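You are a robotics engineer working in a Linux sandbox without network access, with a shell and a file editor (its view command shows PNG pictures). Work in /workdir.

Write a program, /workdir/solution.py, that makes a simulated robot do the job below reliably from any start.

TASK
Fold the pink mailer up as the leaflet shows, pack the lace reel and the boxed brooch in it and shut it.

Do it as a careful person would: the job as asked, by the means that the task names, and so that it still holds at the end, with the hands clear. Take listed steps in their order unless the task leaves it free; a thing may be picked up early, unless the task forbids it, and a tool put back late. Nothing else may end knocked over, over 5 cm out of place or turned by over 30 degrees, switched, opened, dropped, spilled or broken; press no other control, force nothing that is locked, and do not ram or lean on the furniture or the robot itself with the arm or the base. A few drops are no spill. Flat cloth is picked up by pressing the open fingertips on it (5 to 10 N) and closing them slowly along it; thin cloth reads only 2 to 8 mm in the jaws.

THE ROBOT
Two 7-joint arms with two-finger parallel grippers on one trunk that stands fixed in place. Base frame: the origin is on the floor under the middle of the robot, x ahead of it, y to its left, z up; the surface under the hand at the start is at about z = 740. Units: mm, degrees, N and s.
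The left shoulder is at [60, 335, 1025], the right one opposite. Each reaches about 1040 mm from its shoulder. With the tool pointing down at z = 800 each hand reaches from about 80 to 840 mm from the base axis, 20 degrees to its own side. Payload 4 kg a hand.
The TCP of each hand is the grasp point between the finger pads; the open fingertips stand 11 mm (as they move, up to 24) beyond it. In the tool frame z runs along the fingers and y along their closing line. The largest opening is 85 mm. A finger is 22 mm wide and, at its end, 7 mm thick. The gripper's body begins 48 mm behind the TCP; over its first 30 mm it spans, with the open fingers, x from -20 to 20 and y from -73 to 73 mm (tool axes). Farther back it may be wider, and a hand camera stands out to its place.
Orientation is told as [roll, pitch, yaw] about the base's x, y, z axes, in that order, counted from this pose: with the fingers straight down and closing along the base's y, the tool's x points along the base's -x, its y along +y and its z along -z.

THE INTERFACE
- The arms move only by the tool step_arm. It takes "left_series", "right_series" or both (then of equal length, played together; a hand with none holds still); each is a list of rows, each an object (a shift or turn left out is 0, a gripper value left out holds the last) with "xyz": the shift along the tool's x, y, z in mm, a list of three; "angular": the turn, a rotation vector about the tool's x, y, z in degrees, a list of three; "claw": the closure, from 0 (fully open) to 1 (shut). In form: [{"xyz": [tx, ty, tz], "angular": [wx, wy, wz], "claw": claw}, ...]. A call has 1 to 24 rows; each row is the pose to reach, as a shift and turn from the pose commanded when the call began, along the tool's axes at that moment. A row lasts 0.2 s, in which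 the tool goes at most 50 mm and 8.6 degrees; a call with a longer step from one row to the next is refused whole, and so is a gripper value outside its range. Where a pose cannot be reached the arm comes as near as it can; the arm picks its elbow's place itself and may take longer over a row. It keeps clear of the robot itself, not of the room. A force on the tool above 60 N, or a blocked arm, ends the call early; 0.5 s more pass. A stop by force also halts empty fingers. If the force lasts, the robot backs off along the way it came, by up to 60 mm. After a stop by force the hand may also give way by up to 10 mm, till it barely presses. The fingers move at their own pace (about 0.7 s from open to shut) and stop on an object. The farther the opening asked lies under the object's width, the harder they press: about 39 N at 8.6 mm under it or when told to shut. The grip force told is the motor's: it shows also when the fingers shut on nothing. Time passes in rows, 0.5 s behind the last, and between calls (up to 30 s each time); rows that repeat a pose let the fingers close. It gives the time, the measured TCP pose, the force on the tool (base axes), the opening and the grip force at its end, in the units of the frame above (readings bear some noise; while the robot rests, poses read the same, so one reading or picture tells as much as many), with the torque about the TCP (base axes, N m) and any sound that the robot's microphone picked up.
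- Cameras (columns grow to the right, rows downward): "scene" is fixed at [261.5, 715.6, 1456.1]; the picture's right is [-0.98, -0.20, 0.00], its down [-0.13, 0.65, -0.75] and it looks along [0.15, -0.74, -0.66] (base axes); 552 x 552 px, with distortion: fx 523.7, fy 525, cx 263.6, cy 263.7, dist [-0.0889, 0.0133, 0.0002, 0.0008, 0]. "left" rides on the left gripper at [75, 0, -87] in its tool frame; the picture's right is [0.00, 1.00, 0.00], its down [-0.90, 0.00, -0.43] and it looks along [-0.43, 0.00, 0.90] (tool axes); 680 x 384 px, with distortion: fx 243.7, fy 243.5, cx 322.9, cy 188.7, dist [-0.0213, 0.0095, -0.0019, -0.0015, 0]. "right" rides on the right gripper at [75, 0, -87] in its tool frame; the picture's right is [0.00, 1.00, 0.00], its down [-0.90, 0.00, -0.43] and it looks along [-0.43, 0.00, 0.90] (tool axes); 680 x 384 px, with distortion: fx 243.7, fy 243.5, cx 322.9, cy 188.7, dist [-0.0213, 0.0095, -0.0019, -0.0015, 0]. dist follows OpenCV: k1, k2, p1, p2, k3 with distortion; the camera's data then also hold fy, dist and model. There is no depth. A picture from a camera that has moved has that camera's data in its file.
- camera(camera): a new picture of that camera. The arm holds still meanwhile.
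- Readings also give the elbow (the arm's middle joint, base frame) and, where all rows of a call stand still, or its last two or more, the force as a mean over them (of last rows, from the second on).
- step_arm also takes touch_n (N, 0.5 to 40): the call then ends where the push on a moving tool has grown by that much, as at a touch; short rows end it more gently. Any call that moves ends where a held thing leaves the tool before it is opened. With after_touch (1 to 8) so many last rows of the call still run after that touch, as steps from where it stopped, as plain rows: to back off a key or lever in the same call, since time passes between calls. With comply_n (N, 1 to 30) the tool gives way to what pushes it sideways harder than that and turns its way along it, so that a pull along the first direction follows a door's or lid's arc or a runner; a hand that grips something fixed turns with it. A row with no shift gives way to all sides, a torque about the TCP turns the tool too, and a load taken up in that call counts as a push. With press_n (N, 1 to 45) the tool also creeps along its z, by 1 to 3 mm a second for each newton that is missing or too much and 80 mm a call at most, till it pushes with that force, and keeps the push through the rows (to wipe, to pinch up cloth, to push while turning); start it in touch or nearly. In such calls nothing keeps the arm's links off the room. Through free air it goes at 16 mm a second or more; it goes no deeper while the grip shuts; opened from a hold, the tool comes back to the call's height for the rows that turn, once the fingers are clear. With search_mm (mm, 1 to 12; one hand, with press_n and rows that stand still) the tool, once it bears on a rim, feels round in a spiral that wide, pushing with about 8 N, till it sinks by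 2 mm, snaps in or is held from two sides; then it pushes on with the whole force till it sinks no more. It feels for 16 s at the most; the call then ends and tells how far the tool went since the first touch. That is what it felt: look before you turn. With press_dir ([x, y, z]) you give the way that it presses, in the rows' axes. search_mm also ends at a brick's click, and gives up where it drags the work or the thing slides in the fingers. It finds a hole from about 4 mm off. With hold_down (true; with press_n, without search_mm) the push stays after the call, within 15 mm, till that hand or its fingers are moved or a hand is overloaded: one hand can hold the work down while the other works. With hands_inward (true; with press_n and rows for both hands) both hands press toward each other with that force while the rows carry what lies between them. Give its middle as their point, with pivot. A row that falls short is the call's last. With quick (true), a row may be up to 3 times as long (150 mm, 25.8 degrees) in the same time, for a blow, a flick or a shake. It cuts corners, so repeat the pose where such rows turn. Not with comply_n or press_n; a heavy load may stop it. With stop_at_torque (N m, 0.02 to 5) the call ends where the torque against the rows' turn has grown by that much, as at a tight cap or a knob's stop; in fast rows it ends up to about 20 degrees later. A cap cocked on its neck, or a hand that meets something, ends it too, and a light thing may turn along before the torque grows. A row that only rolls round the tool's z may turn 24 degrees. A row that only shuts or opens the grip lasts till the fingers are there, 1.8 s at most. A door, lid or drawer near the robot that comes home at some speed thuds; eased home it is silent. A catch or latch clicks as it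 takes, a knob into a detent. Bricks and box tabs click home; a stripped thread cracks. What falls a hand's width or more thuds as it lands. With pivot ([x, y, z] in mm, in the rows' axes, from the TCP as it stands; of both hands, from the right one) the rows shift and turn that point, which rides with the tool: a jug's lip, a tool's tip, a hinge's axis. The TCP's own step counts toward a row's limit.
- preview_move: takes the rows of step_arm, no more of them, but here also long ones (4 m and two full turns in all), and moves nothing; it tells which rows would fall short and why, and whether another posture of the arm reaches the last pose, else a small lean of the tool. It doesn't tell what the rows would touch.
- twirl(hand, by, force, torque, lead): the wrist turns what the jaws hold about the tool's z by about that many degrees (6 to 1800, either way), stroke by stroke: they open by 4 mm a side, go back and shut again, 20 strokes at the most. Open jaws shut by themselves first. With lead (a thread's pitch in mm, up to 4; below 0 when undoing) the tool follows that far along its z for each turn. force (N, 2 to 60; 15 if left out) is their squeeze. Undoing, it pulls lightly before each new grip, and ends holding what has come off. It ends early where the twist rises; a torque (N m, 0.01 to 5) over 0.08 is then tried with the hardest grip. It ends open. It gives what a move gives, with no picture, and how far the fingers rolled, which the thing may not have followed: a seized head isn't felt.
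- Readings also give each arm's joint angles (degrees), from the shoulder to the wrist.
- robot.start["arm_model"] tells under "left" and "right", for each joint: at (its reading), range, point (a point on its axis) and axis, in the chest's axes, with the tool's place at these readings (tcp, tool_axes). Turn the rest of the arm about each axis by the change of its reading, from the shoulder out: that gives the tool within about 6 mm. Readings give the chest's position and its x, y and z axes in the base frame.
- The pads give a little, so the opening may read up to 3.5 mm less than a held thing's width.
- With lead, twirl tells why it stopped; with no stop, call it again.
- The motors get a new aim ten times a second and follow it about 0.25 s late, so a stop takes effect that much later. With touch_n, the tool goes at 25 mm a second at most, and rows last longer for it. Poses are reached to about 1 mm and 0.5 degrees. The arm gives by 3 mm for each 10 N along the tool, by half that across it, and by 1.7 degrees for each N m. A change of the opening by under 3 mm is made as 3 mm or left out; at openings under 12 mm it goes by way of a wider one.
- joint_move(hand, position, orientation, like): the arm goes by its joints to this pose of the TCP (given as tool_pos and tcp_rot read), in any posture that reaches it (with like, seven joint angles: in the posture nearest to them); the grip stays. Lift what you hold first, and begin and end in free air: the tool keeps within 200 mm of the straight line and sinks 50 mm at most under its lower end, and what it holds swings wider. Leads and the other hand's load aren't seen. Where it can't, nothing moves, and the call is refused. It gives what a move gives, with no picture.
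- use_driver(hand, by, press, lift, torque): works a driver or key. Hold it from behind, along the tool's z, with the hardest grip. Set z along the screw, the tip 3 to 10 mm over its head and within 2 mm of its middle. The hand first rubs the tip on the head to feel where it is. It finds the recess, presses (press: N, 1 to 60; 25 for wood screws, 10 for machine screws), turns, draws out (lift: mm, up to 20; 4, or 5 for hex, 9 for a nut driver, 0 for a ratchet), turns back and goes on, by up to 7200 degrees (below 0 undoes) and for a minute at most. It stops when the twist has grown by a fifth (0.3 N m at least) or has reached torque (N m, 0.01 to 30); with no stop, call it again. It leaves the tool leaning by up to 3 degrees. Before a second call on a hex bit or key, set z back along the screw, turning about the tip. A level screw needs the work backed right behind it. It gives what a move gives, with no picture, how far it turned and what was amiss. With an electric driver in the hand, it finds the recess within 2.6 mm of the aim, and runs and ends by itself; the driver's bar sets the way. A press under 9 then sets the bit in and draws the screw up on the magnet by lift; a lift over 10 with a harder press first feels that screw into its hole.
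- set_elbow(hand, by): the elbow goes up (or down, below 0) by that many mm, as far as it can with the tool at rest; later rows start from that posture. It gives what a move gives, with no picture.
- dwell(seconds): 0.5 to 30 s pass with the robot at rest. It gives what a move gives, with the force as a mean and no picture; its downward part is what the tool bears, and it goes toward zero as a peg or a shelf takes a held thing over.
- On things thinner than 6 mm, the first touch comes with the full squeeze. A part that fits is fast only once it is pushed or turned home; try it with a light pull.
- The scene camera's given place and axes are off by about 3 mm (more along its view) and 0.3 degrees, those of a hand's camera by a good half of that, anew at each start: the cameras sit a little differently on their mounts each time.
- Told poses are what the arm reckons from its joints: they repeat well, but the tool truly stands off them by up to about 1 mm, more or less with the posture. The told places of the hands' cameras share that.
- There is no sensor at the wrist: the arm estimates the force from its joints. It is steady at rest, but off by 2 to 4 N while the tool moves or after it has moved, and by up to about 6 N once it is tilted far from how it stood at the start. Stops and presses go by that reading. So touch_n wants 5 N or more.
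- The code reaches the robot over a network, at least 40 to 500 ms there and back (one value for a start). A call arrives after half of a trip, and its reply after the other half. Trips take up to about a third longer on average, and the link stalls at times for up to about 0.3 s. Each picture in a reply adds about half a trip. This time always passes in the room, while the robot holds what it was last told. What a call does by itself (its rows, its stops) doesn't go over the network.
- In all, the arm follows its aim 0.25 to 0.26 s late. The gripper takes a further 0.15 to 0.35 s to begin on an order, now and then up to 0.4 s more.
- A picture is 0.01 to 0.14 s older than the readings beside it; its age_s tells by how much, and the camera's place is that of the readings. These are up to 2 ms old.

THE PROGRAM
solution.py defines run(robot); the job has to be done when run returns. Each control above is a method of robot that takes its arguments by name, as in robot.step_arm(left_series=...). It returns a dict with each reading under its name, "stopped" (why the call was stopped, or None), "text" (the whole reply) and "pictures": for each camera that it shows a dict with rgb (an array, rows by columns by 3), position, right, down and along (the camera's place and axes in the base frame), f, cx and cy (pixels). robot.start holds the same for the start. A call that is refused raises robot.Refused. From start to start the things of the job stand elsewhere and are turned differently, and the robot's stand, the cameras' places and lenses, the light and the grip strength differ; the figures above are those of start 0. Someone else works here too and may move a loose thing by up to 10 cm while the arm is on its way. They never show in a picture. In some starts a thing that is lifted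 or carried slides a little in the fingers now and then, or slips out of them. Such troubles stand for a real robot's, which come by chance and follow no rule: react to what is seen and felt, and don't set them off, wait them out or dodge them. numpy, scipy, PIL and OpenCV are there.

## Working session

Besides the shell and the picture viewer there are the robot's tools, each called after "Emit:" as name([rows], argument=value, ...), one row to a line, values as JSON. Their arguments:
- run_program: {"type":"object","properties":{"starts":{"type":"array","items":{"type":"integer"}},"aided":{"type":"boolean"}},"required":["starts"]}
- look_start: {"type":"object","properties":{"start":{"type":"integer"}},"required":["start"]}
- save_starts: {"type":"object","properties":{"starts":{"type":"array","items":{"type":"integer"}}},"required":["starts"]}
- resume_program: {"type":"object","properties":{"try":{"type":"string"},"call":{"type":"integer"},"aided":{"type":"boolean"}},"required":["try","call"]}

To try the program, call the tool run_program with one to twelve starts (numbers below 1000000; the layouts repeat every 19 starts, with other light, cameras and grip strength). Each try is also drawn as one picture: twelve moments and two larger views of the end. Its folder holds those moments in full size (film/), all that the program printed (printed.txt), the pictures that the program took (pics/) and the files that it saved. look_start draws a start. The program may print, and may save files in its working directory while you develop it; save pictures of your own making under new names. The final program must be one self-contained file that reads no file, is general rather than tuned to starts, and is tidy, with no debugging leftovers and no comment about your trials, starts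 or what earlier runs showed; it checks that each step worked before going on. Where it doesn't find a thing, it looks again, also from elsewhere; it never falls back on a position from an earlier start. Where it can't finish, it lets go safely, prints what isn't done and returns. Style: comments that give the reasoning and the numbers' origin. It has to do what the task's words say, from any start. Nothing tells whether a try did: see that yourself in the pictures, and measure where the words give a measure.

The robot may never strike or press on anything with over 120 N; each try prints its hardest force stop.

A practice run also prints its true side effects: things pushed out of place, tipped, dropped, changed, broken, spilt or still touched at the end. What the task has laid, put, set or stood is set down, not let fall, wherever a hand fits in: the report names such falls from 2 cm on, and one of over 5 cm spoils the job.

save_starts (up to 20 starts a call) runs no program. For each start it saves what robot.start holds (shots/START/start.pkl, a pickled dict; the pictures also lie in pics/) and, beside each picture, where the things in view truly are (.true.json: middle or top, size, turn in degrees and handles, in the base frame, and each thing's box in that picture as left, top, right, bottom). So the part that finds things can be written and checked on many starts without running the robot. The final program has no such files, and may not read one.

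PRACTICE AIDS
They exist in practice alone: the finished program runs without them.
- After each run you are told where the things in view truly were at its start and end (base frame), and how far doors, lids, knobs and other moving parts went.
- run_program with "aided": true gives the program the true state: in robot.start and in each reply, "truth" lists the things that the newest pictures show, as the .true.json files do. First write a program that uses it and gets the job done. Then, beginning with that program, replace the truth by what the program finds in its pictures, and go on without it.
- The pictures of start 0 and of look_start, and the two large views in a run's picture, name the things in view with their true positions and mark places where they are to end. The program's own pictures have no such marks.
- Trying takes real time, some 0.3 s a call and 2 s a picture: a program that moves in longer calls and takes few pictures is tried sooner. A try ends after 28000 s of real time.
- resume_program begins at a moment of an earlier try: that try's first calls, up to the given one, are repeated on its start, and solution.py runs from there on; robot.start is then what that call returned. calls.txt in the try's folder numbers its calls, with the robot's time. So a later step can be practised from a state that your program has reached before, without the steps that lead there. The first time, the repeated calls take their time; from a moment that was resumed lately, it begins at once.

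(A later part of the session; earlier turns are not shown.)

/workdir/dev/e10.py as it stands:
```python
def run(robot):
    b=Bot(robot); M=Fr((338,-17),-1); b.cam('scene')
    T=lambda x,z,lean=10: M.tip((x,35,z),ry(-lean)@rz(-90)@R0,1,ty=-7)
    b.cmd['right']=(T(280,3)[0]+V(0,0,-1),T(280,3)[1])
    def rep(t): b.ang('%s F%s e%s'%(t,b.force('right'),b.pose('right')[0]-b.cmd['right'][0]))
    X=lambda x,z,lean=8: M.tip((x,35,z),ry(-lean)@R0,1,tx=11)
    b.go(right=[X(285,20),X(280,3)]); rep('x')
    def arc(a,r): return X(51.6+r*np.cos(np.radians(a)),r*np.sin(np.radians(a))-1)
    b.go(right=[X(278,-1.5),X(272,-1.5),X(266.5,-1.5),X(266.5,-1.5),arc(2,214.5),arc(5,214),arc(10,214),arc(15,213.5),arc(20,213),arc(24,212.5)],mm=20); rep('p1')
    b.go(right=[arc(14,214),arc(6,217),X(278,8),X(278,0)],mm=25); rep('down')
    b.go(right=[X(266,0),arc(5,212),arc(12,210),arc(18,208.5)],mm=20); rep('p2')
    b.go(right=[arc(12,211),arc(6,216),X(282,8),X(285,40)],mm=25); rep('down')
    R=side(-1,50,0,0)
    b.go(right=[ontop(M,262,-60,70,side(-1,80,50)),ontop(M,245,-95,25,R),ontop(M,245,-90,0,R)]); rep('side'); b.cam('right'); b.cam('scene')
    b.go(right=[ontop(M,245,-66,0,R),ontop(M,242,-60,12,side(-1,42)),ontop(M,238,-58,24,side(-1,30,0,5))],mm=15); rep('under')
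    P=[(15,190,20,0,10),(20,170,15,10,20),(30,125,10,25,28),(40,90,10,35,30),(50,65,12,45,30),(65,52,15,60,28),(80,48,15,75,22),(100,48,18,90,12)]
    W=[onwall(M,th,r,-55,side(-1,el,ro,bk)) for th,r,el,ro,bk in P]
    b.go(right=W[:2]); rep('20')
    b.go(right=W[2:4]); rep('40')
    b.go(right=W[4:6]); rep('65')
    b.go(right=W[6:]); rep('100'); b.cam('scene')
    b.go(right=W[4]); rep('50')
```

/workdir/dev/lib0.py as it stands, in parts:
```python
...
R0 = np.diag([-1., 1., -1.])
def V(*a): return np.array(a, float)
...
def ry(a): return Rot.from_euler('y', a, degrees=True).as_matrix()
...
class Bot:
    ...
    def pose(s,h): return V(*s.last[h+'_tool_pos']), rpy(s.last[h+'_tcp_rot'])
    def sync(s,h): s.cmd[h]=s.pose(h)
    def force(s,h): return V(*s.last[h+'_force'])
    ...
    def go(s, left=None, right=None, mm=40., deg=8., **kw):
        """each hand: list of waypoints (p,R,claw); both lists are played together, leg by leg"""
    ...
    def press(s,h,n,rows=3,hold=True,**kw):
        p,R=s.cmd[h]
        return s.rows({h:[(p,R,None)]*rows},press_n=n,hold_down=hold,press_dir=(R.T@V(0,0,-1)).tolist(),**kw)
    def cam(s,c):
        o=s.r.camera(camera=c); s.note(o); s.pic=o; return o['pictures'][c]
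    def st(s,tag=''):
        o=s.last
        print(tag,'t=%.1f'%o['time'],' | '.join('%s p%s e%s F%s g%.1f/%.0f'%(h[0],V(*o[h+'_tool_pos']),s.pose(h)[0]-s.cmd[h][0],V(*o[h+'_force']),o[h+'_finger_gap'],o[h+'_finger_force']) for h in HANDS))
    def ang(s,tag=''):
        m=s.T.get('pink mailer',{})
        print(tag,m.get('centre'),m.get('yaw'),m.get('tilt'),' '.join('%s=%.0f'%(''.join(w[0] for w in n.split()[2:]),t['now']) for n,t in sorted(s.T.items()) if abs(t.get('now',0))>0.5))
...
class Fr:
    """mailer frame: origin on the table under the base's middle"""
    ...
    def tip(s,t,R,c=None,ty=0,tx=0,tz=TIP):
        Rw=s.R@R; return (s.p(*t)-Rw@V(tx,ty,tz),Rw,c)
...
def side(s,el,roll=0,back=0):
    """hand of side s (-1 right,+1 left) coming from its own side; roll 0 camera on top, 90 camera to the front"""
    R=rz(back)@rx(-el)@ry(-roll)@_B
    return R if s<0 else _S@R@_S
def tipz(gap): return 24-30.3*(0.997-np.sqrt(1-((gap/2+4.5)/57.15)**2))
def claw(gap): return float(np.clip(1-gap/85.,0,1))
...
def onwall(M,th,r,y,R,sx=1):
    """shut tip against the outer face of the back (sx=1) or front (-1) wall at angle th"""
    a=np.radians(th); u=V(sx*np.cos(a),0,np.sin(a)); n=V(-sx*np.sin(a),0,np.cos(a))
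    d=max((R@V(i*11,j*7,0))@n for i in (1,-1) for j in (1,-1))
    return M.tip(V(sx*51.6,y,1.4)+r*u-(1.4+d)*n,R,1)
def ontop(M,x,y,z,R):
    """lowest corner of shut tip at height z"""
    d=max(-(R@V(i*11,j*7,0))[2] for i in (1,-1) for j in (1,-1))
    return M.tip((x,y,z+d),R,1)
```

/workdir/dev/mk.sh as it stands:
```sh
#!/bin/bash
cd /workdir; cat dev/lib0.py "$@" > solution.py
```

Emit:
resume_program(try="runs/014_start0", call=10, aided=true)

```text
start 0: the program ran to its end; ended at 48 s after 16 calls; force stops 0; side effects: mailer is still touched; picture: runs/017_start0/film.png
truly, at the start (base frame, mm): pink mailer middle [376.0, -24.0, 741.0], turned -91.0 degrees; lace reel middle [366.0, 316.0, 749.0], turned -76.0 degrees; pink mailer inside top [380.0, -24.0, 743.0], turned -91.0 degrees; boxed brooch middle [427.0, -339.0, 749.0], turned 124.0 degrees; pink mailer right back ear middle [455.0, -128.0, 741.0], turned to 0.0 degrees (shut 90.0, open 0.0); pink mailer right inner wall middle [373.0, -208.0, 741.0], turned to -0.0 degrees (shut 90.0, open 0.0); pink mailer right lid wing middle [538.0, -122.0, 741.0], turned to 0.0 degrees (shut 90.0, open 0.0); pink mailer right wall top middle [373.0, -174.0, 741.0], turned to -0.0 degrees (shut 90.0, open 0.0); pink mailer left inner wall middle [379.0, 160.0, 741.0], turned to -0.0 degrees (shut 90.0, open 0.0); pink mailer left wall top middle [378.0, 126.0, 741.0], turned to -0.0 degrees (shut 90.0, open 0.0); pink mailer left back ear middle [459.0, 77.0, 741.0], turned to 0.0 degrees (shut 90.0, open 0.0); pink mailer left outer wall middle [378.0, 91.0, 741.0], turned to -0.0 degrees (shut 90.0, open 0.0); pink mailer right outer wall middle [374.0, -139.0, 741.0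], turned to -0.0 degrees (shut 90.0, open 0.0); pink mailer left lid wing middle [542.0, 68.0, 741.0], turned to 0.0 degrees (shut 90.0, open 0.0); pink mailer left front ear middle [296.0, 80.0, 741.0], turned to -0.0 degrees (shut 90.0, open 0.0); pink mailer back wall middle [459.0, -26.0, 741.0], turned to -0.0 degrees (shut 90.0, open 0.0)
truly, at the end (base frame, mm): pink mailer middle [337.0, -17.0, 741.0], turned -91.0 degrees; lace reel middle [366.0, 316.0, 749.0], turned -76.0 degrees; pink mailer inside top [341.0, -17.0, 743.0], turned -91.0 degrees; boxed brooch middle [427.0, -339.0, 749.0], turned 124.0 degrees; pink mailer left outer wall middle [340.0, 98.0, 742.0], turned to 0.1 degrees (shut 90.0, open 0.0); pink mailer right back ear middle [416.0, -122.0, 742.0], turned to 0.1 degrees (shut 90.0, open 0.0); pink mailer right lid wing middle [499.0, -116.0, 742.0], turned to 0.0 degrees (shut 90.0, open 0.0); pink mailer left front ear middle [258.0, 87.0, 742.0], turned to 0.1 degrees (shut 90.0, open 0.0); pink mailer left wall top middle [341.0, 133.0, 742.0], turned to 0.1 degrees (shut 90.0, open 0.0); pink mailer back wall middle [420.0, -19.0, 742.0], turned to 0.0 degrees (shut 90.0, open 0.0); pink mailer lid middle [502.0, -21.0, 742.0], turned to 1.0 degrees (shut 90.0, open 0.0); pink mailer left back ear middle [421.0, 83.0, 742.0], turned to 0.0 degrees (shut 90.0, open 0.0); pink mailer front wall middle [255.0, -15.0, 742.0], turned to 0.1 degrees (shut 90.0, open 0.0); pink mailer left inner wall middle [341.0, 166.0, 742.0], turned to 0.0 degrees (shut 90.0, open 0.0); pink mailer right outer wall middle [335.0, -132.0, 742.0], turned to 0.2 degrees (shut 90.0, open 0.0); pink mailer right wall top middle [334.0, -167.0, 742.0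], turned to 0.0 degrees (shut 90.0, open 0.0)
truly, parts that move: pink mailer right back ear turns from 90 (shut) to 0 (open) degrees: 0 at the start, 0 to 0.1 on the way, 0.1 at the end; pink mailer right inner wall turns from 90 (shut) to 0 (open) degrees: -0 at the start, -0 to -0 on the way, 0 at the end; pink mailer right lid wing turns from 90 (shut) to 0 (open) degrees: 0 at the start, 0 to 0.1 on the way, 0 at the end; pink mailer right wall top turns from 90 (shut) to 0 (open) degrees: -0 at the start, -0 to -0 on the way, 0 at the end; pink mailer left inner wall turns from 90 (shut) to 0 (open) degrees: -0 at the start, -0 to -0 on the way, 0 at the end; pink mailer left wall top turns from 90 (shut) to 0 (open) degrees: -0 at the start, -0 to 0.1 on the way, 0.1 at the end; pink mailer left back ear turns from 90 (shut) to 0 (open) degrees: 0 at the start, 0 to 0 on the way, 0 at the end; pink mailer left outer wall turns from 90 (shut) to 0 (open) degrees: -0 at the start, -0 to 0.1 on the way, 0.1 at the end
```

```bash
cd /workdir; dev/L; ls runs/017*/pics
```

```text
/workdir/runs/017_start0
x F[ 0.5 -0.3  2.4] e[ 0.1 -0.9 -0.8] [338.0, -17.0, 741.0] -91.0 0 
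p1 F[ 6.6 -1.6  1.8] e[ 5.2 -2.5  1.1] [338.0, -17.0, 741.0] -91.0 0 bw=10 l=16 tf=8
down F[-0.6  0.9  4.5] e[-0.  -0.8 -0.2] [338.0, -17.0, 741.0] -91.0 0 l=2 tf=1
p2 F[ 9.3 -0.2  3.1] e[ 6.2 -3.   1.6] [337.0, -17.0, 741.0] -91.0 0 bw=5 l=17 tf=9
down F[0.3 0.2 1. ] e[ 0.2 -0.8 -0.7] [337.0, -17.0, 741.0] -91.0 0 l=3 tf=1
side F[-0.6  0.8  4.3] e[ 0.2 -0.4 -0.2] [337.0, -17.0, 741.0] -91.0 0 l=3 tf=1
under F[-0.3  3.4  3. ] e[ 0.2 -1.1 -0.3] [337.0, -17.0, 741.0] -91.0 0 l=1 tf=1
20 F[-1.3  4.5  2.7] e[ 0.8 -1.8 -0.9] [337.0, -17.0, 741.0] -91.0 0 l=1 tf=1
40 F[0.1 4.9 3.4] e[ 0.1 -0.6 -0.6] [337.0, -17.0, 741.0] -91.0 0 l=1 tf=1
65 F[-0.1  4.7  3. ] e[-0.1 -0.6 -0.2] [337.0, -17.0, 741.0] -91.0 0 l=1 tf=1
100 F[-0.6  3.3  3.6] e[0.4 0.2 0. ] [337.0, -17.0, 741.0] -91.0 0 l=1 tf=1
50 F[-0.9  4.5  2.5] e[-0.1  0.   0. ] [337.0, -17.0, 741.0] -91.0 0 l=1 tf=1
015_scene.json
015_scene.png
024_right.json
024_right.png
025_scene.json
025_scene.png
032_scene.json
032_scene.png
```

```bash
cd /workdir; python3 - <<'E'
s=open('dev/e10.py').read()
s=s.replace("arc(5,212),arc(12,210),arc(18,208.5)],mm=20); rep('p2')","arc(5,213),arc(12,212),arc(20,211),arc(27,209.5)],mm=20); rep('p2'); b.go(right=[arc(34,207.5),arc(40,205.5)],mm=20); rep('p2')")
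s=s.replace("b.go(right=[arc(12,211),arc(6,216),X(282,8),X(285,40)],mm=25)","b.go(right=[arc(30,209),arc(20,212),arc(12,216),X(282,25),X(285,60)],mm=25)")
open('dev/e10.py','w').write(s)
E
dev/mk.sh dev/e10.py
```

```text
(no output)
```

Emit:
resume_program(try="runs/014_start0", call=10, aided=true)

```text
start 0: the program ran to its end; ended at 51 s after 17 calls; force stops 0; side effects: mailer is still touched; mailer lid is still touched; picture: runs/018_start0/film.png
truly, at the start (base frame, mm): pink mailer middle [376.0, -24.0, 741.0], turned -91.0 degrees; lace reel middle [366.0, 316.0, 749.0], turned -76.0 degrees; pink mailer inside top [380.0, -24.0, 743.0], turned -91.0 degrees; boxed brooch middle [427.0, -339.0, 749.0], turned 124.0 degrees; pink mailer right back ear middle [455.0, -128.0, 741.0], turned to 0.0 degrees (shut 90.0, open 0.0); pink mailer right inner wall middle [373.0, -208.0, 741.0], turned to -0.0 degrees (shut 90.0, open 0.0); pink mailer right lid wing middle [538.0, -122.0, 741.0], turned to 0.0 degrees (shut 90.0, open 0.0); pink mailer right wall top middle [373.0, -174.0, 741.0], turned to -0.0 degrees (shut 90.0, open 0.0); pink mailer left inner wall middle [379.0, 160.0, 741.0], turned to -0.0 degrees (shut 90.0, open 0.0); pink mailer left wall top middle [378.0, 126.0, 741.0], turned to -0.0 degrees (shut 90.0, open 0.0); pink mailer left back ear middle [459.0, 77.0, 741.0], turned to 0.0 degrees (shut 90.0, open 0.0); pink mailer left outer wall middle [378.0, 91.0, 741.0], turned to -0.0 degrees (shut 90.0, open 0.0); pink mailer right outer wall middle [374.0, -139.0, 741.0], turned to -0.0 degrees (shut 90.0, open 0.0); pink mailer left lid wing middle [542.0, 68.0, 741.0], turned to 0.0 degrees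 (shut 90.0, open 0.0); pink mailer left front ear middle [296.0, 80.0, 741.0], turned to -0.0 degrees (shut 90.0, open 0.0); pink mailer back wall middle [459.0, -26.0, 741.0], turned to -0.0 degrees (shut 90.0, open 0.0)
truly, at the end (base frame, mm): pink mailer middle [331.0, -18.0, 741.0], turned -95.0 degrees; lace reel middle [366.0, 316.0, 749.0], turned -76.0 degrees; pink mailer inside top [335.0, -19.0, 743.0], turned -95.0 degrees; boxed brooch middle [427.0, -339.0, 749.0], turned 124.0 degrees; pink mailer right lid wing middle [423.0, -123.0, 790.0], turned to 1.4 degrees (shut 90.0, open 0.0); pink mailer left outer wall middle [342.0, 96.0, 741.0], turned to 0.0 degrees (shut 90.0, open 0.0); pink mailer lid middle [433.0, -28.0, 790.0], turned to 103.6 degrees (shut 90.0, open 0.0); pink mailer right back ear middle [402.0, -128.0, 742.0], turned to 0.3 degrees (shut 90.0, open 0.0); pink mailer left front ear middle [259.0, 92.0, 742.0], turned to 0.1 degrees (shut 90.0, open 0.0); pink mailer left wall top middle [345.0, 131.0, 742.0], turned to 0.1 degrees (shut 90.0, open 0.0); pink mailer back wall middle [414.0, -26.0, 742.0], turned to 0.4 degrees (shut 90.0, open 0.0); pink mailer left back ear middle [422.0, 76.0, 742.0], turned to 0.2 degrees (shut 90.0, open 0.0); pink mailer front wall middle [249.0, -10.0, 742.0], turned to 0.1 degrees (shut 90.0, open 0.0); pink mailer tuck flap middle [415.0, -26.0, 866.0], turned to -0.6 degrees (shut 90.0, open 0.0); pink mailer left inner wall middle [348.0, 165.0, 742.0], turned to 0.0 degrees (shut 90.0, open 0.0); pink mailer left lid wing middle [442.0, 67.0, 790.0], turned to -1.3 degrees (shut 90.0, open 0.0)
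truly, parts that move: pink mailer right back ear turns from 90 (shut) to 0 (open) degrees: 0 at the start, 0 to 0.3 on the way, 0.3 at the end; pink mailer right inner wall turns from 90 (shut) to 0 (open) degrees: -0 at the start, -0.1 to -0 on the way, -0.1 at the end; pink mailer right lid wing turns from 90 (shut) to 0 (open) degrees: 0 at the start, -0.5 to 3.5 on the way, 1.4 at the end; pink mailer right wall top turns from 90 (shut) to 0 (open) degrees: -0 at the start, -0 to -0 on the way, 0 at the end; pink mailer left inner wall turns from 90 (shut) to 0 (open) degrees: -0 at the start, -0 to -0 on the way, 0 at the end; pink mailer left wall top turns from 90 (shut) to 0 (open) degrees: -0 at the start, -0 to 0.1 on the way, 0.1 at the end; pink mailer left back ear turns from 90 (shut) to 0 (open) degrees: 0 at the start, 0 to 0.2 on the way, 0.2 at the end; pink mailer left outer wall turns from 90 (shut) to 0 (open) degrees: -0 at the start, -0 to 0.1 on the way, 0 at the end
```

```bash
cd /workdir; dev/L; ls runs/018*/pics
```

```text
/workdir/runs/018_start0
x F[-0.2 -0.8  1. ] e[ 0.6 -0.5 -0.6] [338.0, -17.0, 741.0] -91.0 0 
p1 F[ 6.  -1.   1.8] e[ 4.9 -2.6  0.8] [338.0, -17.0, 741.0] -91.0 0 bw=9 l=17 tf=8
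down F[0.1 0.7 3.9] e[ 0.2 -1.1 -0.2] [338.0, -17.0, 741.0] -91.0 0 l=3 tf=1
p2 F[ 4.7 -2.2  1.7] e[ 3.2 -2.2 -0.7] [337.0, -17.0, 741.0] -91.0 0 bw=11 l=22 tf=7
p2 F[ 2.1 -0.5  0.7] e[ 0.9 -0.8 -1.3] [337.0, -17.0, 741.0] -91.0 0 bw=13 l=37 tf=7
down F[0.3 0.3 0. ] e[ 0.5 -0.9 -1. ] [337.0, -17.0, 741.0] -91.0 0 l=14 tf=1
side F[-1.2  2.4  5.4] e[-0.2 -0.4 -0.4] [337.0, -17.0, 741.0] -91.0 0 l=14 tf=1
under F[-1.5  1.8  2.6] e[ 0.3 -0.5 -0.5] [337.0, -17.0, 741.0] -91.0 0 bw=3 l=18 tf=1
20 F[0.9 3.1 3. ] e[-0.  -0.7 -1.1] [337.0, -17.0, 741.0] -91.0 0 bw=6 l=22 tf=1
40 F[3.  4.6 3.1] e[ 2.3 -0.4 -0.3] [334.0, -18.0, 741.0] -93.0 0 bw=14 l=57 tf=1
65 F[2.2 4.8 3.6] e[ 1.2 -0.2  0.2] [334.0, -18.0, 741.0] -93.0 0 bw=7 l=127 tf=1
100 F[7.7 2.5 7. ] e[ 5.8 -1.8  1.8] [331.0, -18.0, 741.0] -95.0 0 bw=6 llw=-3 l=136 rlw=4 row=1 tf=-1
50 F[-0.4  3.4  5. ] e[ 0.5 -0.9 -0.3] [331.0, -18.0, 741.0] -95.0 0 llw=-1 l=104 rlw=1 row=1 tf=-1
015_scene.json
015_scene.png
026_right.json
026_right.png
027_scene.json
027_scene.png
034_scene.json
034_scene.png
```

```bash
cd /workdir
cat runs/018_start0/calls.txt | sed -n 10,24p; cat > dev/e11.py <<'E'
def onarc(M,a,r,y,R,th):
    """shut tip behind a flap of direction th, contact at polar (a,r) about the back crease"""
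    a=np.radians(a); t=np.radians(th); n=V(-np.sin(t),0,np.cos(t))
    d=max((R@V(i*11,j*7,0))@n for i in (1,-1) for j in (1,-1))
    return M.tip(V(51.6+r*np.cos(a),y,1.4+r*np.sin(a))-d*n,R,1)
def run(robot):
    b=Bot(robot); M=Fr((337.3,-17),-1); b.cam('scene')
    def rep(t): b.ang('%s t=%.0f F%s e%s'%(t,b.last['time'],b.force('right'),b.pose('right')[0]-b.cmd['right'][0]))
    b.go(right=[ontop(M,235,-66,0,side(-1,50)),ontop(M,228,-58,10,side(-1,42))],mm=15); rep('under')
    W=[onarc(M,a,r,-55,side(-1,el,ro),th) for a,r,el,ro,th in [(15,175,40,5,22),(25,175,38,15,33),(40,175,36,30,50),(55,175,35,45,67),(70,175,35,60,83),(85,175,35,75,99),(100,175,35,88,115),(112,175,35,95,128)]]
    b.go(right=W[:3]); rep(40)
    b.go(right=W[3:5]); rep(70)
    b.go(right=W[5:]); rep(112); b.cam('scene')
    b.go(right=W[6:2:-1]+[onarc(M,45,178,-55,side(-1,35,45),55)]); rep('rest')
    RH=side(1,55,90)
    b.go(right=(b.cmd['right'][0]+V(10,-70,20),None),left=(b.cmd['left'][0]+V(0,10,35),None)); b.sync('left')
    RF=ry(-10)@R0
    F=lambda x,z: M.tip((x,45,z),RF,1,tx=-11)
    b.go(left=[ontop(M,0,175,25,RH),ontop(M,0,175,15,RH),ontop(M,0,175,5,RH)],right=[M.tip((-60,-120,150),side(-1,70,90),1),F(-125,60),F(-124,-22)])
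    b.press('left',25); b.st('hold'); rep('hold')
    b.go(right=[F(-106.5,-22),F(-105.5,-12),F(-102.8,-2),F(-98,8),F(-92,17)],mm=12); rep('f40')
    W=[onwall(M,th,48,45,RF,-1) for th in (70,85,100,115,130,145,158)]
    b.go(right=W); rep('f158'); b.cam('scene')
    b.go(right=[W[-1]]*12); rep('held')
    b.go(right=W[-2::-1]+[F(-100,90)]); rep('free')
    P=[(45,100,10,45,30),(55,85,12,55,30),(68,68,15,65,28),(82,55,15,78,22),(100,48,18,90,12),(115,48,22,90,5),(130,48,28,90,0),(145,48,35,90,0),(158,48,40,90,0)]
    W=[onwall(M,th,r,-55,side(-1,el,ro,bk)) for th,r,el,ro,bk in P]
    b.go(right=[M.tip((-40,-150,120),side(-1,60,90),1),M.tip((150,-140,70),side(-1,20,50,25),1),onwall(M,33,110,-70,side(-1,10,45,30))]); rep('behind'); b.cam('scene')
    b.go(right=W[:4]); rep('b82')
    b.go(right=W[4:]); rep('b158'); b.cam('scene')
    b.go(right=[W[-1]]*12); rep('held')
    b.go(right=W[-2:1:-1]); rep('free'); b.cam('scene'); b.ang()
E
dev/mk.sh dev/e11.py
```

```text
10 18.2 s step_arm
11 18.5 s camera
12 22.1 s step_arm
13 25.1 s step_arm
14 27.3 s step_arm
15 29.7 s step_arm
16 31.4 s step_arm
17 34.2 s step_arm
18 38.4 s step_arm
19 38.7 s camera
20 39.2 s camera
21 41.2 s step_arm
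22 43.0 s step_arm
23 44.9 s step_arm
24 46.6 s step_arm
```

Emit:
resume_program(try="runs/018_start0", call=18, aided=true)

```text
start 0: the program ran to its end; ended at 84 s after 23 calls; force stops 0; side effects: mailer left inner is still touched; picture: runs/019_start0/film.png
truly, at the start (base frame, mm): pink mailer middle [376.0, -24.0, 741.0], turned -91.0 degrees; lace reel middle [366.0, 316.0, 749.0], turned -76.0 degrees; pink mailer inside top [380.0, -24.0, 743.0], turned -91.0 degrees; boxed brooch middle [427.0, -339.0, 749.0], turned 124.0 degrees; pink mailer right back ear middle [455.0, -128.0, 741.0], turned to 0.0 degrees (shut 90.0, open 0.0); pink mailer right inner wall middle [373.0, -208.0, 741.0], turned to -0.0 degrees (shut 90.0, open 0.0); pink mailer right lid wing middle [538.0, -122.0, 741.0], turned to 0.0 degrees (shut 90.0, open 0.0); pink mailer right wall top middle [373.0, -174.0, 741.0], turned to -0.0 degrees (shut 90.0, open 0.0); pink mailer left inner wall middle [379.0, 160.0, 741.0], turned to -0.0 degrees (shut 90.0, open 0.0); pink mailer left wall top middle [378.0, 126.0, 741.0], turned to -0.0 degrees (shut 90.0, open 0.0); pink mailer left back ear middle [459.0, 77.0, 741.0], turned to 0.0 degrees (shut 90.0, open 0.0); pink mailer left outer wall middle [378.0, 91.0, 741.0], turned to -0.0 degrees (shut 90.0, open 0.0); pink mailer right outer wall middle [374.0, -139.0, 741.0], turned to -0.0 degrees (shut 90.0, open 0.0); pink mailer left lid wing middle [542.0, 68.0, 741.0], turned to 0.0 degrees (shut 90.0, open 0.0); pink mailer left front ear middle [296.0, 80.0, 741.0], turned to -0.0 degrees (shut 90.0, open 0.0); pink mailer back wall middle [459.0, -26.0, 741.0], turned to -0.0 degrees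 (shut 90.0, open 0.0)
truly, at the end (base frame, mm): pink mailer middle [410.0, -6.0, 742.0], turned -72.0 degrees; lace reel middle [366.0, 316.0, 749.0], turned -76.0 degrees; pink mailer inside top [413.0, -5.0, 743.0], turned -72.0 degrees; boxed brooch middle [427.0, -339.0, 749.0], turned 124.0 degrees; pink mailer left inner wall middle [352.0, 168.0, 741.0], turned to 1.0 degrees (shut 90.0, open 0.0); pink mailer left wall top middle [362.0, 136.0, 741.0], turned to -1.0 degrees (shut 90.0, open 0.0); pink mailer right outer wall middle [446.0, -115.0, 742.0], turned to 0.8 degrees (shut 90.0, open 0.0); pink mailer left outer wall middle [373.0, 103.0, 742.0], turned to 0.0 degrees (shut 90.0, open 0.0); pink mailer right wall top middle [457.0, -148.0, 742.0], turned to 0.2 degrees (shut 90.0, open 0.0); pink mailer right front ear middle [369.0, -128.0, 758.0], turned to -1.5 degrees (shut 90.0, open 0.0); pink mailer right back ear middle [514.0, -80.0, 760.0], turned to 0.1 degrees (shut 90.0, open 0.0); pink mailer left front ear middle [305.0, 67.0, 758.0], turned to -1.0 degrees (shut 90.0, open 0.0); pink mailer right inner wall middle [468.0, -180.0, 743.0], turned to 0.2 degrees (shut 90.0, open 0.0); pink mailer left back ear middle [449.0, 115.0, 760.0], turned to 1.1 degrees (shut 90.0, open 0.0); pink mailer front wall middle [337.0, -30.0, 759.0], turned to 35.1 degrees (shut 90.0, open 0.0); pink mailer back wall middle [482.0, 18.0, 761.0], turned to 37.0 degrees (shut 90.0, open 0.0)
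truly, parts that move: pink mailer right back ear turns from 90 (shut) to 0 (open) degrees: 0 at the start, 0 to 0.1 on the way, 0.1 at the end; pink mailer right inner wall turns from 90 (shut) to 0 (open) degrees: -0 at the start, -0 to 0.2 on the way, 0.2 at the end; pink mailer right lid wing turns from 90 (shut) to 0 (open) degrees: 0 at the start, 0 to 0.1 on the way, 0 at the end; pink mailer right wall top turns from 90 (shut) to 0 (open) degrees: -0 at the start, -0 to 0.2 on the way, 0.2 at the end; pink mailer left inner wall turns from 90 (shut) to 0 (open) degrees: -0 at the start, -0 to 8.4 on the way, 1 at the end; pink mailer left wall top turns from 90 (shut) to 0 (open) degrees: -0 at the start, -1 to 7.8 on the way, -1 at the end; pink mailer left back ear turns from 90 (shut) to 0 (open) degrees: 0 at the start, 0 to 1.1 on the way, 1.1 at the end; pink mailer left outer wall turns from 90 (shut) to 0 (open) degrees: -0 at the start, -1.4 to 0.1 on the way, 0 at the end
```

```bash
cd /workdir; dev/L; ls runs/019*/pics
```

```text
/workdir/runs/019_start0
under t=40 F[-0.4  1.3  0.9] e[-0.   0.1 -0.8] [337.0, -17.0, 741.0] -91.0 0 bw=3 l=17 tf=1
40 t=42 F[0.1 2.7 2. ] e[ 1.1  0.1 -0.4] [337.0, -17.0, 741.0] -91.0 0 bw=21 l=33 tf=1
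70 t=44 F[1.7 1.7 3.7] e[ 1.   0.5 -0.6] [337.0, -17.0, 741.0] -91.0 0 bw=47 l=35 tf=2
112 t=46 F[1.3 2.3 5.9] e[ 0.4  0.6 -0.2] [337.0, -17.0, 741.0] -91.0 0 bw=89 llw=-18 l=34 tf=2
rest t=49 F[-1.8  1.2  3. ] e[-0.1  0.6 -1.3] [337.0, -17.0, 741.0] -91.0 0 bw=40 llw=-5 l=16 tf=1
hold t=56.3 l p[340.1 171.5 763.8] e[0. 0. 0.] F[-1.9  4.1 23.9] g0.0/31 | r p[199.8  31.4 739.1] e[ 0.7  1.  -0.6] F[-0.2 -0.9  1.9] g0.0/28
hold t=56 F[-0.2 -0.9  1.9] e[ 0.7  1.  -0.6] [337.0, -16.0, 742.0] -91.0 0 bw=40 llw=-5 l=16 tf=1
f40 t=58 F[-9.8 -4.   1. ] e[-4.2 -0.8 -2.1] [354.0, -10.0, 783.0] -87.0 16 bw=39 fw=8 liw=8 llw=-5 lwt=8 l=16 tf=1
f158 t=61 F[-7.1 -0.5  6.4] e[-2.5  1.3  0.9] [410.0, -6.0, 741.0] -72.0 0 bw=37 fw=82 lbe=1 lfe=-1 liw=1 llw=-5 lwt=-1 l=15 tf=1
held t=64 F[-6.6 -0.7  6.3] e[-2.3  1.2  0.9] [410.0, -6.0, 742.0] -72.0 0 bw=37 fw=82 lbe=1 lfe=-1 liw=1 llw=-5 lwt=-1 l=15 tf=1
free t=67 F[-0.9 -1.3  1.5] e[ 0.8  1.1 -0.3] [410.0, -6.0, 742.0] -72.0 0 bw=37 fw=45 lbe=1 lfe=-1 liw=2 llw=-5 low=-1 l=15 row=1 tf=1
behind t=71 F[-0.9  4.6  3.9] e[ 0.4  0.5 -0.3] [410.0, -6.0, 742.0] -72.0 0 bw=37 fw=45 lbe=1 lfe=-1 liw=1 llw=-5 low=-1 l=15 row=1 tf=1
b82 t=74 F[-0.9  4.1  2.9] e[ 1.   0.3 -0.8] [410.0, -6.0, 742.0] -72.0 0 bw=37 fw=45 lbe=1 lfe=-1 liw=1 llw=-5 low=-1 l=15 row=1 tf=1
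b158 t=77 F[0.6 1.7 3.7] e[ 0.8  0.3 -0.3] [410.0, -6.0, 742.0] -72.0 0 bw=37 fw=29 lbe=1 lfe=-1 liw=1 llw=-5 lwt=-1 l=15 rfe=-2 row=1 tf=1
held t=81 F[-0.1  1.4  4. ] e[ 0.6  0.3 -0.3] [410.0, -6.0, 742.0] -72.0 0 bw=37 fw=29 lbe=1 lfe=-1 liw=1 llw=-5 lwt=-1 l=15 rfe=-2 row=1 tf=1
free t=84 F[-1.6  4.7  3.5] e[ 0.4  0.7 -0.2] [410.0, -6.0, 742.0] -72.0 0 bw=37 fw=35 lbe=1 lfe=-1 liw=1 llw=-5 lwt=-1 l=15 rfe=-2 row=1 tf=1
 [410.0, -6.0, 742.0] -72.0 0 bw=37 fw=35 lbe=1 lfe=-1 liw=1 llw=-5 lwt=-1 l=15 rfe=-2 row=1 tf=1
027_scene.json
027_scene.png
033_scene.json
033_scene.png
042_scene.json
042_scene.png
047_scene.json
047_scene.png
051_scene.json
051_scene.png
055_scene.json
055_scene.png
```

```bash
cd /workdir
cat runs/019_start0/calls.txt | sed -n 18,30p; cat >> dev/lib0.py <<'E'
def onarc(M,a,r,y,R,th):
    """shut tip behind a flap of direction th, contact at polar (a,r) about the back crease"""
    a=np.radians(a); t=np.radians(th); n=V(-np.sin(t),0,np.cos(t))
    d=max((R@V(i*11,j*7,0))@n for i in (1,-1) for j in (1,-1))
    return M.tip(V(51.6+r*np.cos(a),y,1.4+r*np.sin(a))-d*n,R,1)
def _rep(b,t,h='right'): b.ang('%s t=%.0f F%s e%s'%(t,b.last['time'],b.force(h),b.pose(h)[0]-b.cmd[h][0]))
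Bot.rep=_rep
E
cat > dev/e12.py <<'E'
def run(robot):
    b=Bot(robot); M=Fr((337.3,-17),-1); b.cam('scene'); rep=b.rep
    b.go(right=(b.cmd['right'][0]+V(10,-70,20),None),left=(b.cmd['left'][0]+V(0,10,35),None)); b.sync('left')
    RH=side(1,50,0); H2=lambda z: M.tip((0,162,z),RH,claw(70),tx=-11,tz=tipz(70))
    b.go(left=[M.tip((0,170,60),side(1,55,60),1),H2(30),H2(5)],right=[M.tip((170,-130,80),side(-1,15,45,25),1),onwall(M,33,110,-70,side(-1,10,45,30))])
    b.press('left',30); b.st('hold'); rep('hold')
    P=[(45,100,10,45,30),(55,85,12,55,30),(68,68,15,65,28),(82,55,15,78,22),(100,48,18,90,12),(115,48,22,90,5),(130,48,28,90,0),(145,48,35,90,0),(158,48,40,90,0)]
    W=[onwall(M,th,r,-55,side(-1,el,ro,bk)) for th,r,el,ro,bk in P]
    b.go(right=W[:2]); rep('b55')
    b.go(right=W[2:4]); rep('b82')
    b.go(right=W[4:6]); rep('b115')
    b.go(right=W[6:]); rep('b158'); b.cam('scene')
    b.go(right=[W[-1]]*12); rep('held')
    b.go(right=W[-2:1:-1]); rep('free')
    RF=ry(-10)@R0
    F=lambda x,z: M.tip((x,-28,z),RF,1,tx=-11)
    b.go(left=(b.cmd['left'][0]+V(0,10,35),None),right=(b.cmd['right'][0]+V(15,-100,20),None)); b.sync('left')
    R3=side(1,55,90,-18)
    b.go(left=[M.tip((10,150,60),R3,1),ontop(M,20,50,25,R3),ontop(M,20,50,5,R3)],right=[M.tip((-20,-170,130),side(-1,60,90),1),F(-125,60),F(-124,-22)])
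    b.press('left',30); b.st('hold'); rep('hold'); b.cam('scene')
    b.go(right=[F(-106.5,-22),F(-105.5,-12),F(-102.8,-2),F(-98,8),F(-92,17)],mm=12); rep('f40')
    W=[onwall(M,th,48,-28,ry(-10)@side(-1,el,90),-1) for th,el in ((70,85),(85,78),(100,72),(115,66),(130,60),(145,60),(158,60))]
    b.go(right=W); rep('f158'); b.cam('scene')
    b.go(right=[W[-1]]*12); rep('held')
    b.go(right=W[-2::-1]+[F(-100,90)]); rep('free'); b.cam('right'); b.cam('scene'); b.ang()
E
dev/mk.sh dev/e12.py
```

```text
18 38.4 s step_arm
19 38.7 s camera
20 40.3 s step_arm
21 42.3 s step_arm
22 44.0 s step_arm
23 45.8 s step_arm
24 46.1 s camera
25 48.9 s step_arm
26 50.1 s step_arm
27 54.9 s step_arm
28 56.3 s step_arm
29 58.4 s step_arm
30 60.6 s step_arm
```

Emit:
resume_program(try="runs/019_start0", call=25, aided=true)

```text
start 0: the program ran to its end; ended at 91 s after 22 calls; force stops 0; side effects: mailer is still touched; picture: runs/020_start0/film.png
truly, at the start (base frame, mm): pink mailer middle [376.0, -24.0, 741.0], turned -91.0 degrees; lace reel middle [366.0, 316.0, 749.0], turned -76.0 degrees; pink mailer inside top [380.0, -24.0, 743.0], turned -91.0 degrees; boxed brooch middle [427.0, -339.0, 749.0], turned 124.0 degrees; pink mailer right back ear middle [455.0, -128.0, 741.0], turned to 0.0 degrees (shut 90.0, open 0.0); pink mailer right inner wall middle [373.0, -208.0, 741.0], turned to -0.0 degrees (shut 90.0, open 0.0); pink mailer right lid wing middle [538.0, -122.0, 741.0], turned to 0.0 degrees (shut 90.0, open 0.0); pink mailer right wall top middle [373.0, -174.0, 741.0], turned to -0.0 degrees (shut 90.0, open 0.0); pink mailer left inner wall middle [379.0, 160.0, 741.0], turned to -0.0 degrees (shut 90.0, open 0.0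); pink mailer left wall top middle [378.0, 126.0, 741.0], turned to -0.0 degrees (shut 90.0, open 0.0); pink mailer left back ear middle [459.0, 77.0, 741.0], turned to 0.0 degrees (shut 90.0, open 0.0); pink mailer left outer wall middle [378.0, 91.0, 741.0], turned to -0.0 degrees (shut 90.0, open 0.0); pink mailer right outer wall middle [374.0, -139.0, 741.0], turned to -0.0 degrees (shut 90.0, open 0.0); pink mailer left lid wing middle [542.0, 68.0, 741.0], turned to 0.0 degrees (shut 90.0, open 0.0); pink mailer left front ear middle [296.0, 80.0, 741.0], turned to -0.0 degrees (shut 90.0, open 0.0); pink mailer back wall middle [459.0, -26.0, 741.0], turned to -0.0 degrees (shut 90.0, open 0.0)
truly, at the end (base frame, mm): pink mailer middle [339.0, -17.0, 741.0], turned -90.0 degrees; lace reel middle [366.0, 316.0, 749.0], turned -76.0 degrees; pink mailer inside top [343.0, -17.0, 743.0], turned -90.0 degrees; boxed brooch middle [427.0, -339.0, 749.0], turned 124.0 degrees; pink mailer left back ear middle [398.0, 85.0, 771.0], turned to -5.3 degrees (shut 90.0, open 0.0); pink mailer left outer wall middle [339.0, 98.0, 742.0], turned to 0.2 degrees (shut 90.0, open 0.0); pink mailer back wall middle [395.0, -17.0, 773.0], turned to 80.4 degrees (shut 90.0, open 0.0); pink mailer left front ear middle [283.0, 86.0, 771.0], turned to -0.5 degrees (shut 90.0, open 0.0); pink mailer left wall top middle [339.0, 133.0, 742.0], turned to -0.9 degrees (shut 90.0, open 0.0); pink mailer front wall middle [282.0, -16.0, 772.0], turned to 80.8 degrees (shut 90.0, open 0.0); pink mailer left lid wing middle [398.0, 78.0, 853.0], turned to -5.4 degrees (shut 90.0, open 0.0); pink mailer lid middle [395.0, -17.0, 853.0], turned to 15.8 degrees (shut 90.0, open 0.0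); pink mailer left inner wall middle [340.0, 167.0, 742.0], turned to 0.9 degrees (shut 90.0, open 0.0); pink mailer right front ear middle [282.0, -119.0, 771.0], turned to -0.5 degrees (shut 90.0, open 0.0); pink mailer right back ear middle [395.0, -119.0, 771.0], turned to -1.6 degrees (shut 90.0, open 0.0); pink mailer right outer wall middle [338.0, -132.0, 742.0], turned to 0.0 degrees (shut 90.0, open 0.0)
truly, parts that move: pink mailer right back ear turns from 90 (shut) to 0 (open) degrees: 0 at the start, -16.7 to 0.1 on the way, -1.6 at the end; pink mailer right inner wall turns from 90 (shut) to 0 (open) degrees: -0 at the start, -0 to -0 on the way, -0 at the end; pink mailer right lid wing turns from 90 (shut) to 0 (open) degrees: 0 at the start, 0 to 0.1 on the way, 0.1 at the end; pink mailer right wall top turns from 90 (shut) to 0 (open) degrees: -0 at the start, -0 to 0.2 on the way, 0.2 at the end; pink mailer left inner wall turns from 90 (shut) to 0 (open) degrees: -0 at the start, -0 to 1.4 on the way, 0.9 at the end; pink mailer left wall top turns from 90 (shut) to 0 (open) degrees: -0 at the start, -1.2 to 0.1 on the way, -0.9 at the end; pink mailer left back ear turns from 90 (shut) to 0 (open) degrees: 0 at the start, -18.5 to 0 on the way, -5.3 at the end; pink mailer left outer wall turns from 90 (shut) to 0 (open) degrees: -0 at the start, -0.1 to 0.2 on the way, 0.2 at the end
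```

```bash
cd /workdir; dev/L; ls runs/020*/pics
```

```text
/workdir/runs/020_start0
hold t=56.2 l p[340.  146.3 761.4] e[0. 0. 0.] F[ 1.1  3.9 27. ] g72.3/10 | r p[ 499.6 -110.7  794.8] e[ 0.7 -0.4  0.9] F[-1.3  3.3  4.2] g0.0/29
hold t=56 F[-1.3  3.3  4.2] e[ 0.7 -0.4  0.9] [337.0, -16.0, 742.0] -91.0 0 bw=40 liw=1 llw=-5 lwt=-1 l=16 tf=1
b55 t=58 F[-0.8  4.7  2.4] e[ 0.6 -0.3  0.6] [337.0, -16.0, 742.0] -91.0 0 bw=50 liw=1 llw=-5 lwt=-1 l=16 tf=1
b82 t=59 F[1.9 4.7 4.4] e[ 1.8 -0.5  0.9] [337.0, -16.0, 742.0] -91.0 0 bw=80 liw=1 llw=-5 lwt=-1 l=16 tf=1
b115 t=61 F[2.1 2.9 3.7] e[ 1.5 -0.1  0.4] [335.0, -16.0, 742.0] -92.0 0 bw=108 liw=1 llw=-5 lwt=-1 l=16 tf=1
b158 t=63 F[10.8  2.2 19.9] e[7.6 1.2 7.2] [334.0, -16.0, 741.0] -92.0 0 bw=140 lbe=-5 liw=1 llw=-5 lwt=-1 l=16 rbe=-5 tf=1
held t=66 F[ 7.   0.5 15.8] e[5.7 0.1 5.7] [334.0, -16.0, 741.0] -93.0 0 bw=143 lbe=-18 liw=1 llw=-5 lwt=-1 l=16 rbe=-17 row=1 tf=1
free t=69 F[-1.6  4.8  2.1] e[0.8 0.1 0.5] [334.0, -16.0, 742.0] -93.0 0 bw=81 lbe=-5 liw=1 llw=-5 lwt=-1 l=16 rbe=-2 tf=1
  stopped: stopped in row 3 (left hand): the held thing left the tool; the commanded pose is now the 
hold t=77.5 l p[353.7  46.4 763.9] e[0. 0. 0.] F[-2.6  5.7 27.5] g0.0/28 | r p[197.4 -43.1 739.6] e[-0.4 -0.5 -0.1] F[-1.  -0.3  1.6] g0.0/28
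hold t=78 F[-1.  -0.3  1.6] e[-0.4 -0.5 -0.1] [334.0, -15.0, 741.0] -92.0 0 bw=81 lbe=-5 liw=1 llw=-5 lwt=-1 l=16 rbe=-2 tf=1
f40 t=80 F[-8.2 -2.8  1.9] e[-3.8 -2.   0.2] [337.0, -16.0, 741.0] -91.0 0 bw=80 fw=40 lbe=-5 liw=1 llw=-5 lwt=-1 l=16 rbe=-2 tf=1
f158 t=84 F[-17.6  -2.2  28.5] e[-8.4  0.3 10.3] [338.0, -17.0, 741.0] -91.0 0 bw=80 fw=140 lbe=-5 lfe=-11 liw=1 llw=-5 lwt=-1 l=16 rbe=-2 rfe=-11 tf=1
held t=88 F[-16.   -2.4  27.5] e[-7.5 -0.   9.8] [338.0, -17.0, 741.0] -90.0 0 bw=80 fw=141 lbe=-5 lfe=-13 liw=1 llw=-5 lwt=-1 l=16 rbe=-2 rfe=-13 tf=1
free t=90 F[-0.1  0.6  0.2] e[-0.7 -0.1  0.9] [339.0, -17.0, 741.0] -90.0 0 bw=80 fw=81 lbe=-5 liw=1 llw=-5 lwt=-1 l=16 rbe=-2 tf=1
 [339.0, -17.0, 741.0] -90.0 0 bw=80 fw=81 lbe=-5 liw=1 llw=-5 lwt=-1 l=16 rbe=-2 tf=1
038_scene.json
038_scene.png
048_scene.json
048_scene.png
056_scene.json
056_scene.png
060_scene.json
060_scene.png
064_right.json
064_right.png
065_scene.json
065_scene.png
```

```bash
cd /workdir
tail -5 runs/020_start0/calls.txt; cat >> dev/lib0.py <<'E'
HAND={-1:'right',1:'left'}
def ear(b,M,s,sx,pre=[]):
    h=HAND[s]; yaw=12 if sx>0 else 6
    R=side(s,20,0,-sx*yaw)
    def P(u,v,g=40,z=35): return M.tip((sx*u,s*v,z),R,claw(g),ty=sx*s*g/2,tz=tipz(g))
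    b.go(**{h:pre+[P(86,150),P(84,110)]}); b.rep('pre',h)
    b.go(**{h:[P(52,112),P(40,104),P(32,92),P(29,82)]},mm=20); b.rep('90',h)
    b.go(**{h:[P(29,70),P(26,56),P(26,43)]},mm=20); b.rep('in',h)
    g=18 if sx>0 else 15
    b.go(**{h:[P(41.7,42,g)]*6}); b.rep('sq',h); b.st()
    b.go(**{h:[P(22,43)]*3+[P(25,70),P(28,100),P(28,140)]},mm=20); b.rep('out',h)
E
cat > dev/e13.py <<'E'
def run(robot):
    b=Bot(robot); M=Fr((338.7,-16.7),-0.4); b.cam('scene'); rep=b.rep
    ear(b,M,-1,1,[M.tip((-80,-170,120),side(-1,55,60),claw(40))])
    ear(b,M,-1,-1); b.cam('right'); b.cam('scene')
    b.go(left=(b.cmd['left'][0]+V(0,25,35),None)); b.sync('left')
    RP=side(-1,60,0); P=lambda z,g,y=-42: M.tip((-54,y,z),RP,claw(g))
    b.go(left=[M.tip((10,170,70),side(1,45,60),claw(40)),M.tip((60,170,45),side(1,25,10),claw(40))],right=[M.tip((-50,-130,100),side(-1,40),claw(35)),P(80,35,-66),P(38,35)])
    b.go(right=[P(38,0)]*4); b.press('right',20); b.st('hold'); rep('hold'); b.cam('scene')
    ear(b,M,1,1); ear(b,M,1,-1); b.cam('left'); b.cam('scene'); b.ang()
E
dev/mk.sh dev/e13.py
```

```text
43 84.2 s camera
44 87.7 s step_arm
45 90.2 s step_arm
46 90.6 s camera
47 91.1 s camera
```

Emit:
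resume_program(try="runs/020_start0", call=45, aided=true)

```text
start 0: the program crashed; ended at 93 s after 2 calls; force stops 0; side effects: mailer is still touched; picture: runs/021_start0/film.png
truly, at the start (base frame, mm): pink mailer middle [376.0, -24.0, 741.0], turned -91.0 degrees; lace reel middle [366.0, 316.0, 749.0], turned -76.0 degrees; pink mailer inside top [380.0, -24.0, 743.0], turned -91.0 degrees; boxed brooch middle [427.0, -339.0, 749.0], turned 124.0 degrees; pink mailer right back ear middle [455.0, -128.0, 741.0], turned to 0.0 degrees (shut 90.0, open 0.0); pink mailer right inner wall middle [373.0, -208.0, 741.0], turned to -0.0 degrees (shut 90.0, open 0.0); pink mailer right lid wing middle [538.0, -122.0, 741.0], turned to 0.0 degrees (shut 90.0, open 0.0); pink mailer right wall top middle [373.0, -174.0, 741.0], turned to -0.0 degrees (shut 90.0, open 0.0); pink mailer left inner wall middle [379.0, 160.0, 741.0], turned to -0.0 degrees (shut 90.0, open 0.0); pink mailer left wall top middle [378.0, 126.0, 741.0], turned to -0.0 degrees (shut 90.0, open 0.0); pink mailer left back ear middle [459.0, 77.0, 741.0], turned to 0.0 degrees (shut 90.0, open 0.0); pink mailer left outer wall middle [378.0, 91.0, 741.0], turned to -0.0 degrees (shut 90.0, open 0.0); pink mailer right outer wall middle [374.0, -139.0, 741.0], turned to -0.0 degrees (shut 90.0, open 0.0); pink mailer left lid wing middle [542.0, 68.0, 741.0], turned to 0.0 degrees (shut 90.0, open 0.0); pink mailer left front ear middle [296.0, 80.0, 741.0], turned to -0.0 degrees (shut 90.0, open 0.0); pink mailer back wall middle [459.0, -26.0, 741.0], turned to -0.0 degrees (shut 90.0, open 0.0)
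truly, at the end (base frame, mm): pink mailer middle [339.0, -17.0, 741.0], turned -90.0 degrees; lace reel middle [366.0, 316.0, 749.0], turned -76.0 degrees; pink mailer inside top [343.0, -17.0, 743.0], turned -90.0 degrees; boxed brooch middle [427.0, -339.0, 749.0], turned 124.0 degrees; pink mailer left back ear middle [398.0, 85.0, 771.0], turned to -5.3 degrees (shut 90.0, open 0.0); pink mailer left outer wall middle [339.0, 98.0, 742.0], turned to 0.2 degrees (shut 90.0, open 0.0); pink mailer back wall middle [395.0, -17.0, 773.0], turned to 80.4 degrees (shut 90.0, open 0.0); pink mailer left front ear middle [283.0, 86.0, 771.0], turned to -0.5 degrees (shut 90.0, open 0.0); pink mailer left wall top middle [339.0, 133.0, 742.0], turned to -0.9 degrees (shut 90.0, open 0.0); pink mailer front wall middle [282.0, -16.0, 772.0], turned to 80.8 degrees (shut 90.0, open 0.0); pink mailer left lid wing middle [398.0, 78.0, 853.0], turned to -5.3 degrees (shut 90.0, open 0.0); pink mailer right front ear middle [282.0, -119.0, 771.0], turned to -0.5 degrees (shut 90.0, open 0.0); pink mailer lid middle [395.0, -17.0, 853.0], turned to 15.8 degrees (shut 90.0, open 0.0); pink mailer left inner wall middle [340.0, 167.0, 742.0], turned to 0.9 degrees (shut 90.0, open 0.0); pink mailer right lid wing middle [395.0, -112.0, 853.0], turned to 0.1 degrees (shut 90.0, open 0.0); pink mailer right outer wall middle [338.0, -132.0, 742.0], turned to 0.0 degrees (shut 90.0, open 0.0)
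truly, parts that move: pink mailer right back ear turns from 90 (shut) to 0 (open) degrees: 0 at the start, -16.7 to 0.1 on the way, -1.6 at the end; pink mailer right inner wall turns from 90 (shut) to 0 (open) degrees: -0 at the start, -0 to -0 on the way, -0 at the end; pink mailer right lid wing turns from 90 (shut) to 0 (open) degrees: 0 at the start, 0 to 0.1 on the way, 0.1 at the end; pink mailer right wall top turns from 90 (shut) to 0 (open) degrees: -0 at the start, -0 to 0.2 on the way, 0.2 at the end; pink mailer left inner wall turns from 90 (shut) to 0 (open) degrees: -0 at the start, -0 to 1.4 on the way, 0.9 at the end; pink mailer left wall top turns from 90 (shut) to 0 (open) degrees: -0 at the start, -1.2 to 0.1 on the way, -0.9 at the end; pink mailer left back ear turns from 90 (shut) to 0 (open) degrees: 0 at the start, -18.5 to 0 on the way, -5.3 at the end; pink mailer left outer wall turns from 90 (shut) to 0 (open) degrees: -0 at the start, -0.1 to 0.2 on the way, 0.2 at the end
Traceback (most recent call last):
  File "solution.py", line 133, in run
    ear(b,M,-1,1,[M.tip((-80,-170,120),side(-1,55,60),claw(40))])
    ~~~^^^^^^^^^^^^^^^^^^^^^^^^^^^^^^^^^^^^^^^^^^^^^^^^^^^^^^^^^^
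  File "solution.py", line 125, in ear
    b.go(**{h:pre+[P(86,150),P(84,110)]}); b.rep('pre',h)
    ~~~~^^^^^^^^^^^^^^^^^^^^^^^^^^^^^^^^^
  File "solution.py", line 70, in go
    return s.rows(out,**kw)
           ~~~~~~^^^^^^^^^^
  File "solution.py", line 53, in rows
    if np.linalg.norm(e)>20: print('  OFF',h,e,s.last['text'][:300],s.last[h+'_joint angles']); raise RuntimeError('off')
                                                                                                ^^^^^^^^^^^^^^^^^^^^^^^^^
RuntimeError: off
```

```bash
cd /workdir; dev/L; ls runs/021*/pics
```

```text
/workdir/runs/021_start0
  OFF right [-193.4   14.3   86.4] time: 92.6
left_tool_pos: [356.5, 45.3, 763.9]
left_tcp_rot: [-35.9, -0.6, 16.8]
left_force: [-0.5, 6.3, 30.0]
left_still pressing with: 30
left_ft_torque: [-0.32, -0.16, 0.0]
left_finger_gap: 0.0
left_finger_force: 28.5
left_joint angles: [2.5, 49.3, -30.1, 139.9, 12.5, -28.3, 132.6]
left_elbow: [3 [-28.0, 61.8, -106.8, 145.0, 73.2, 59.3, 39.5]
066_scene.json
066_scene.png
```

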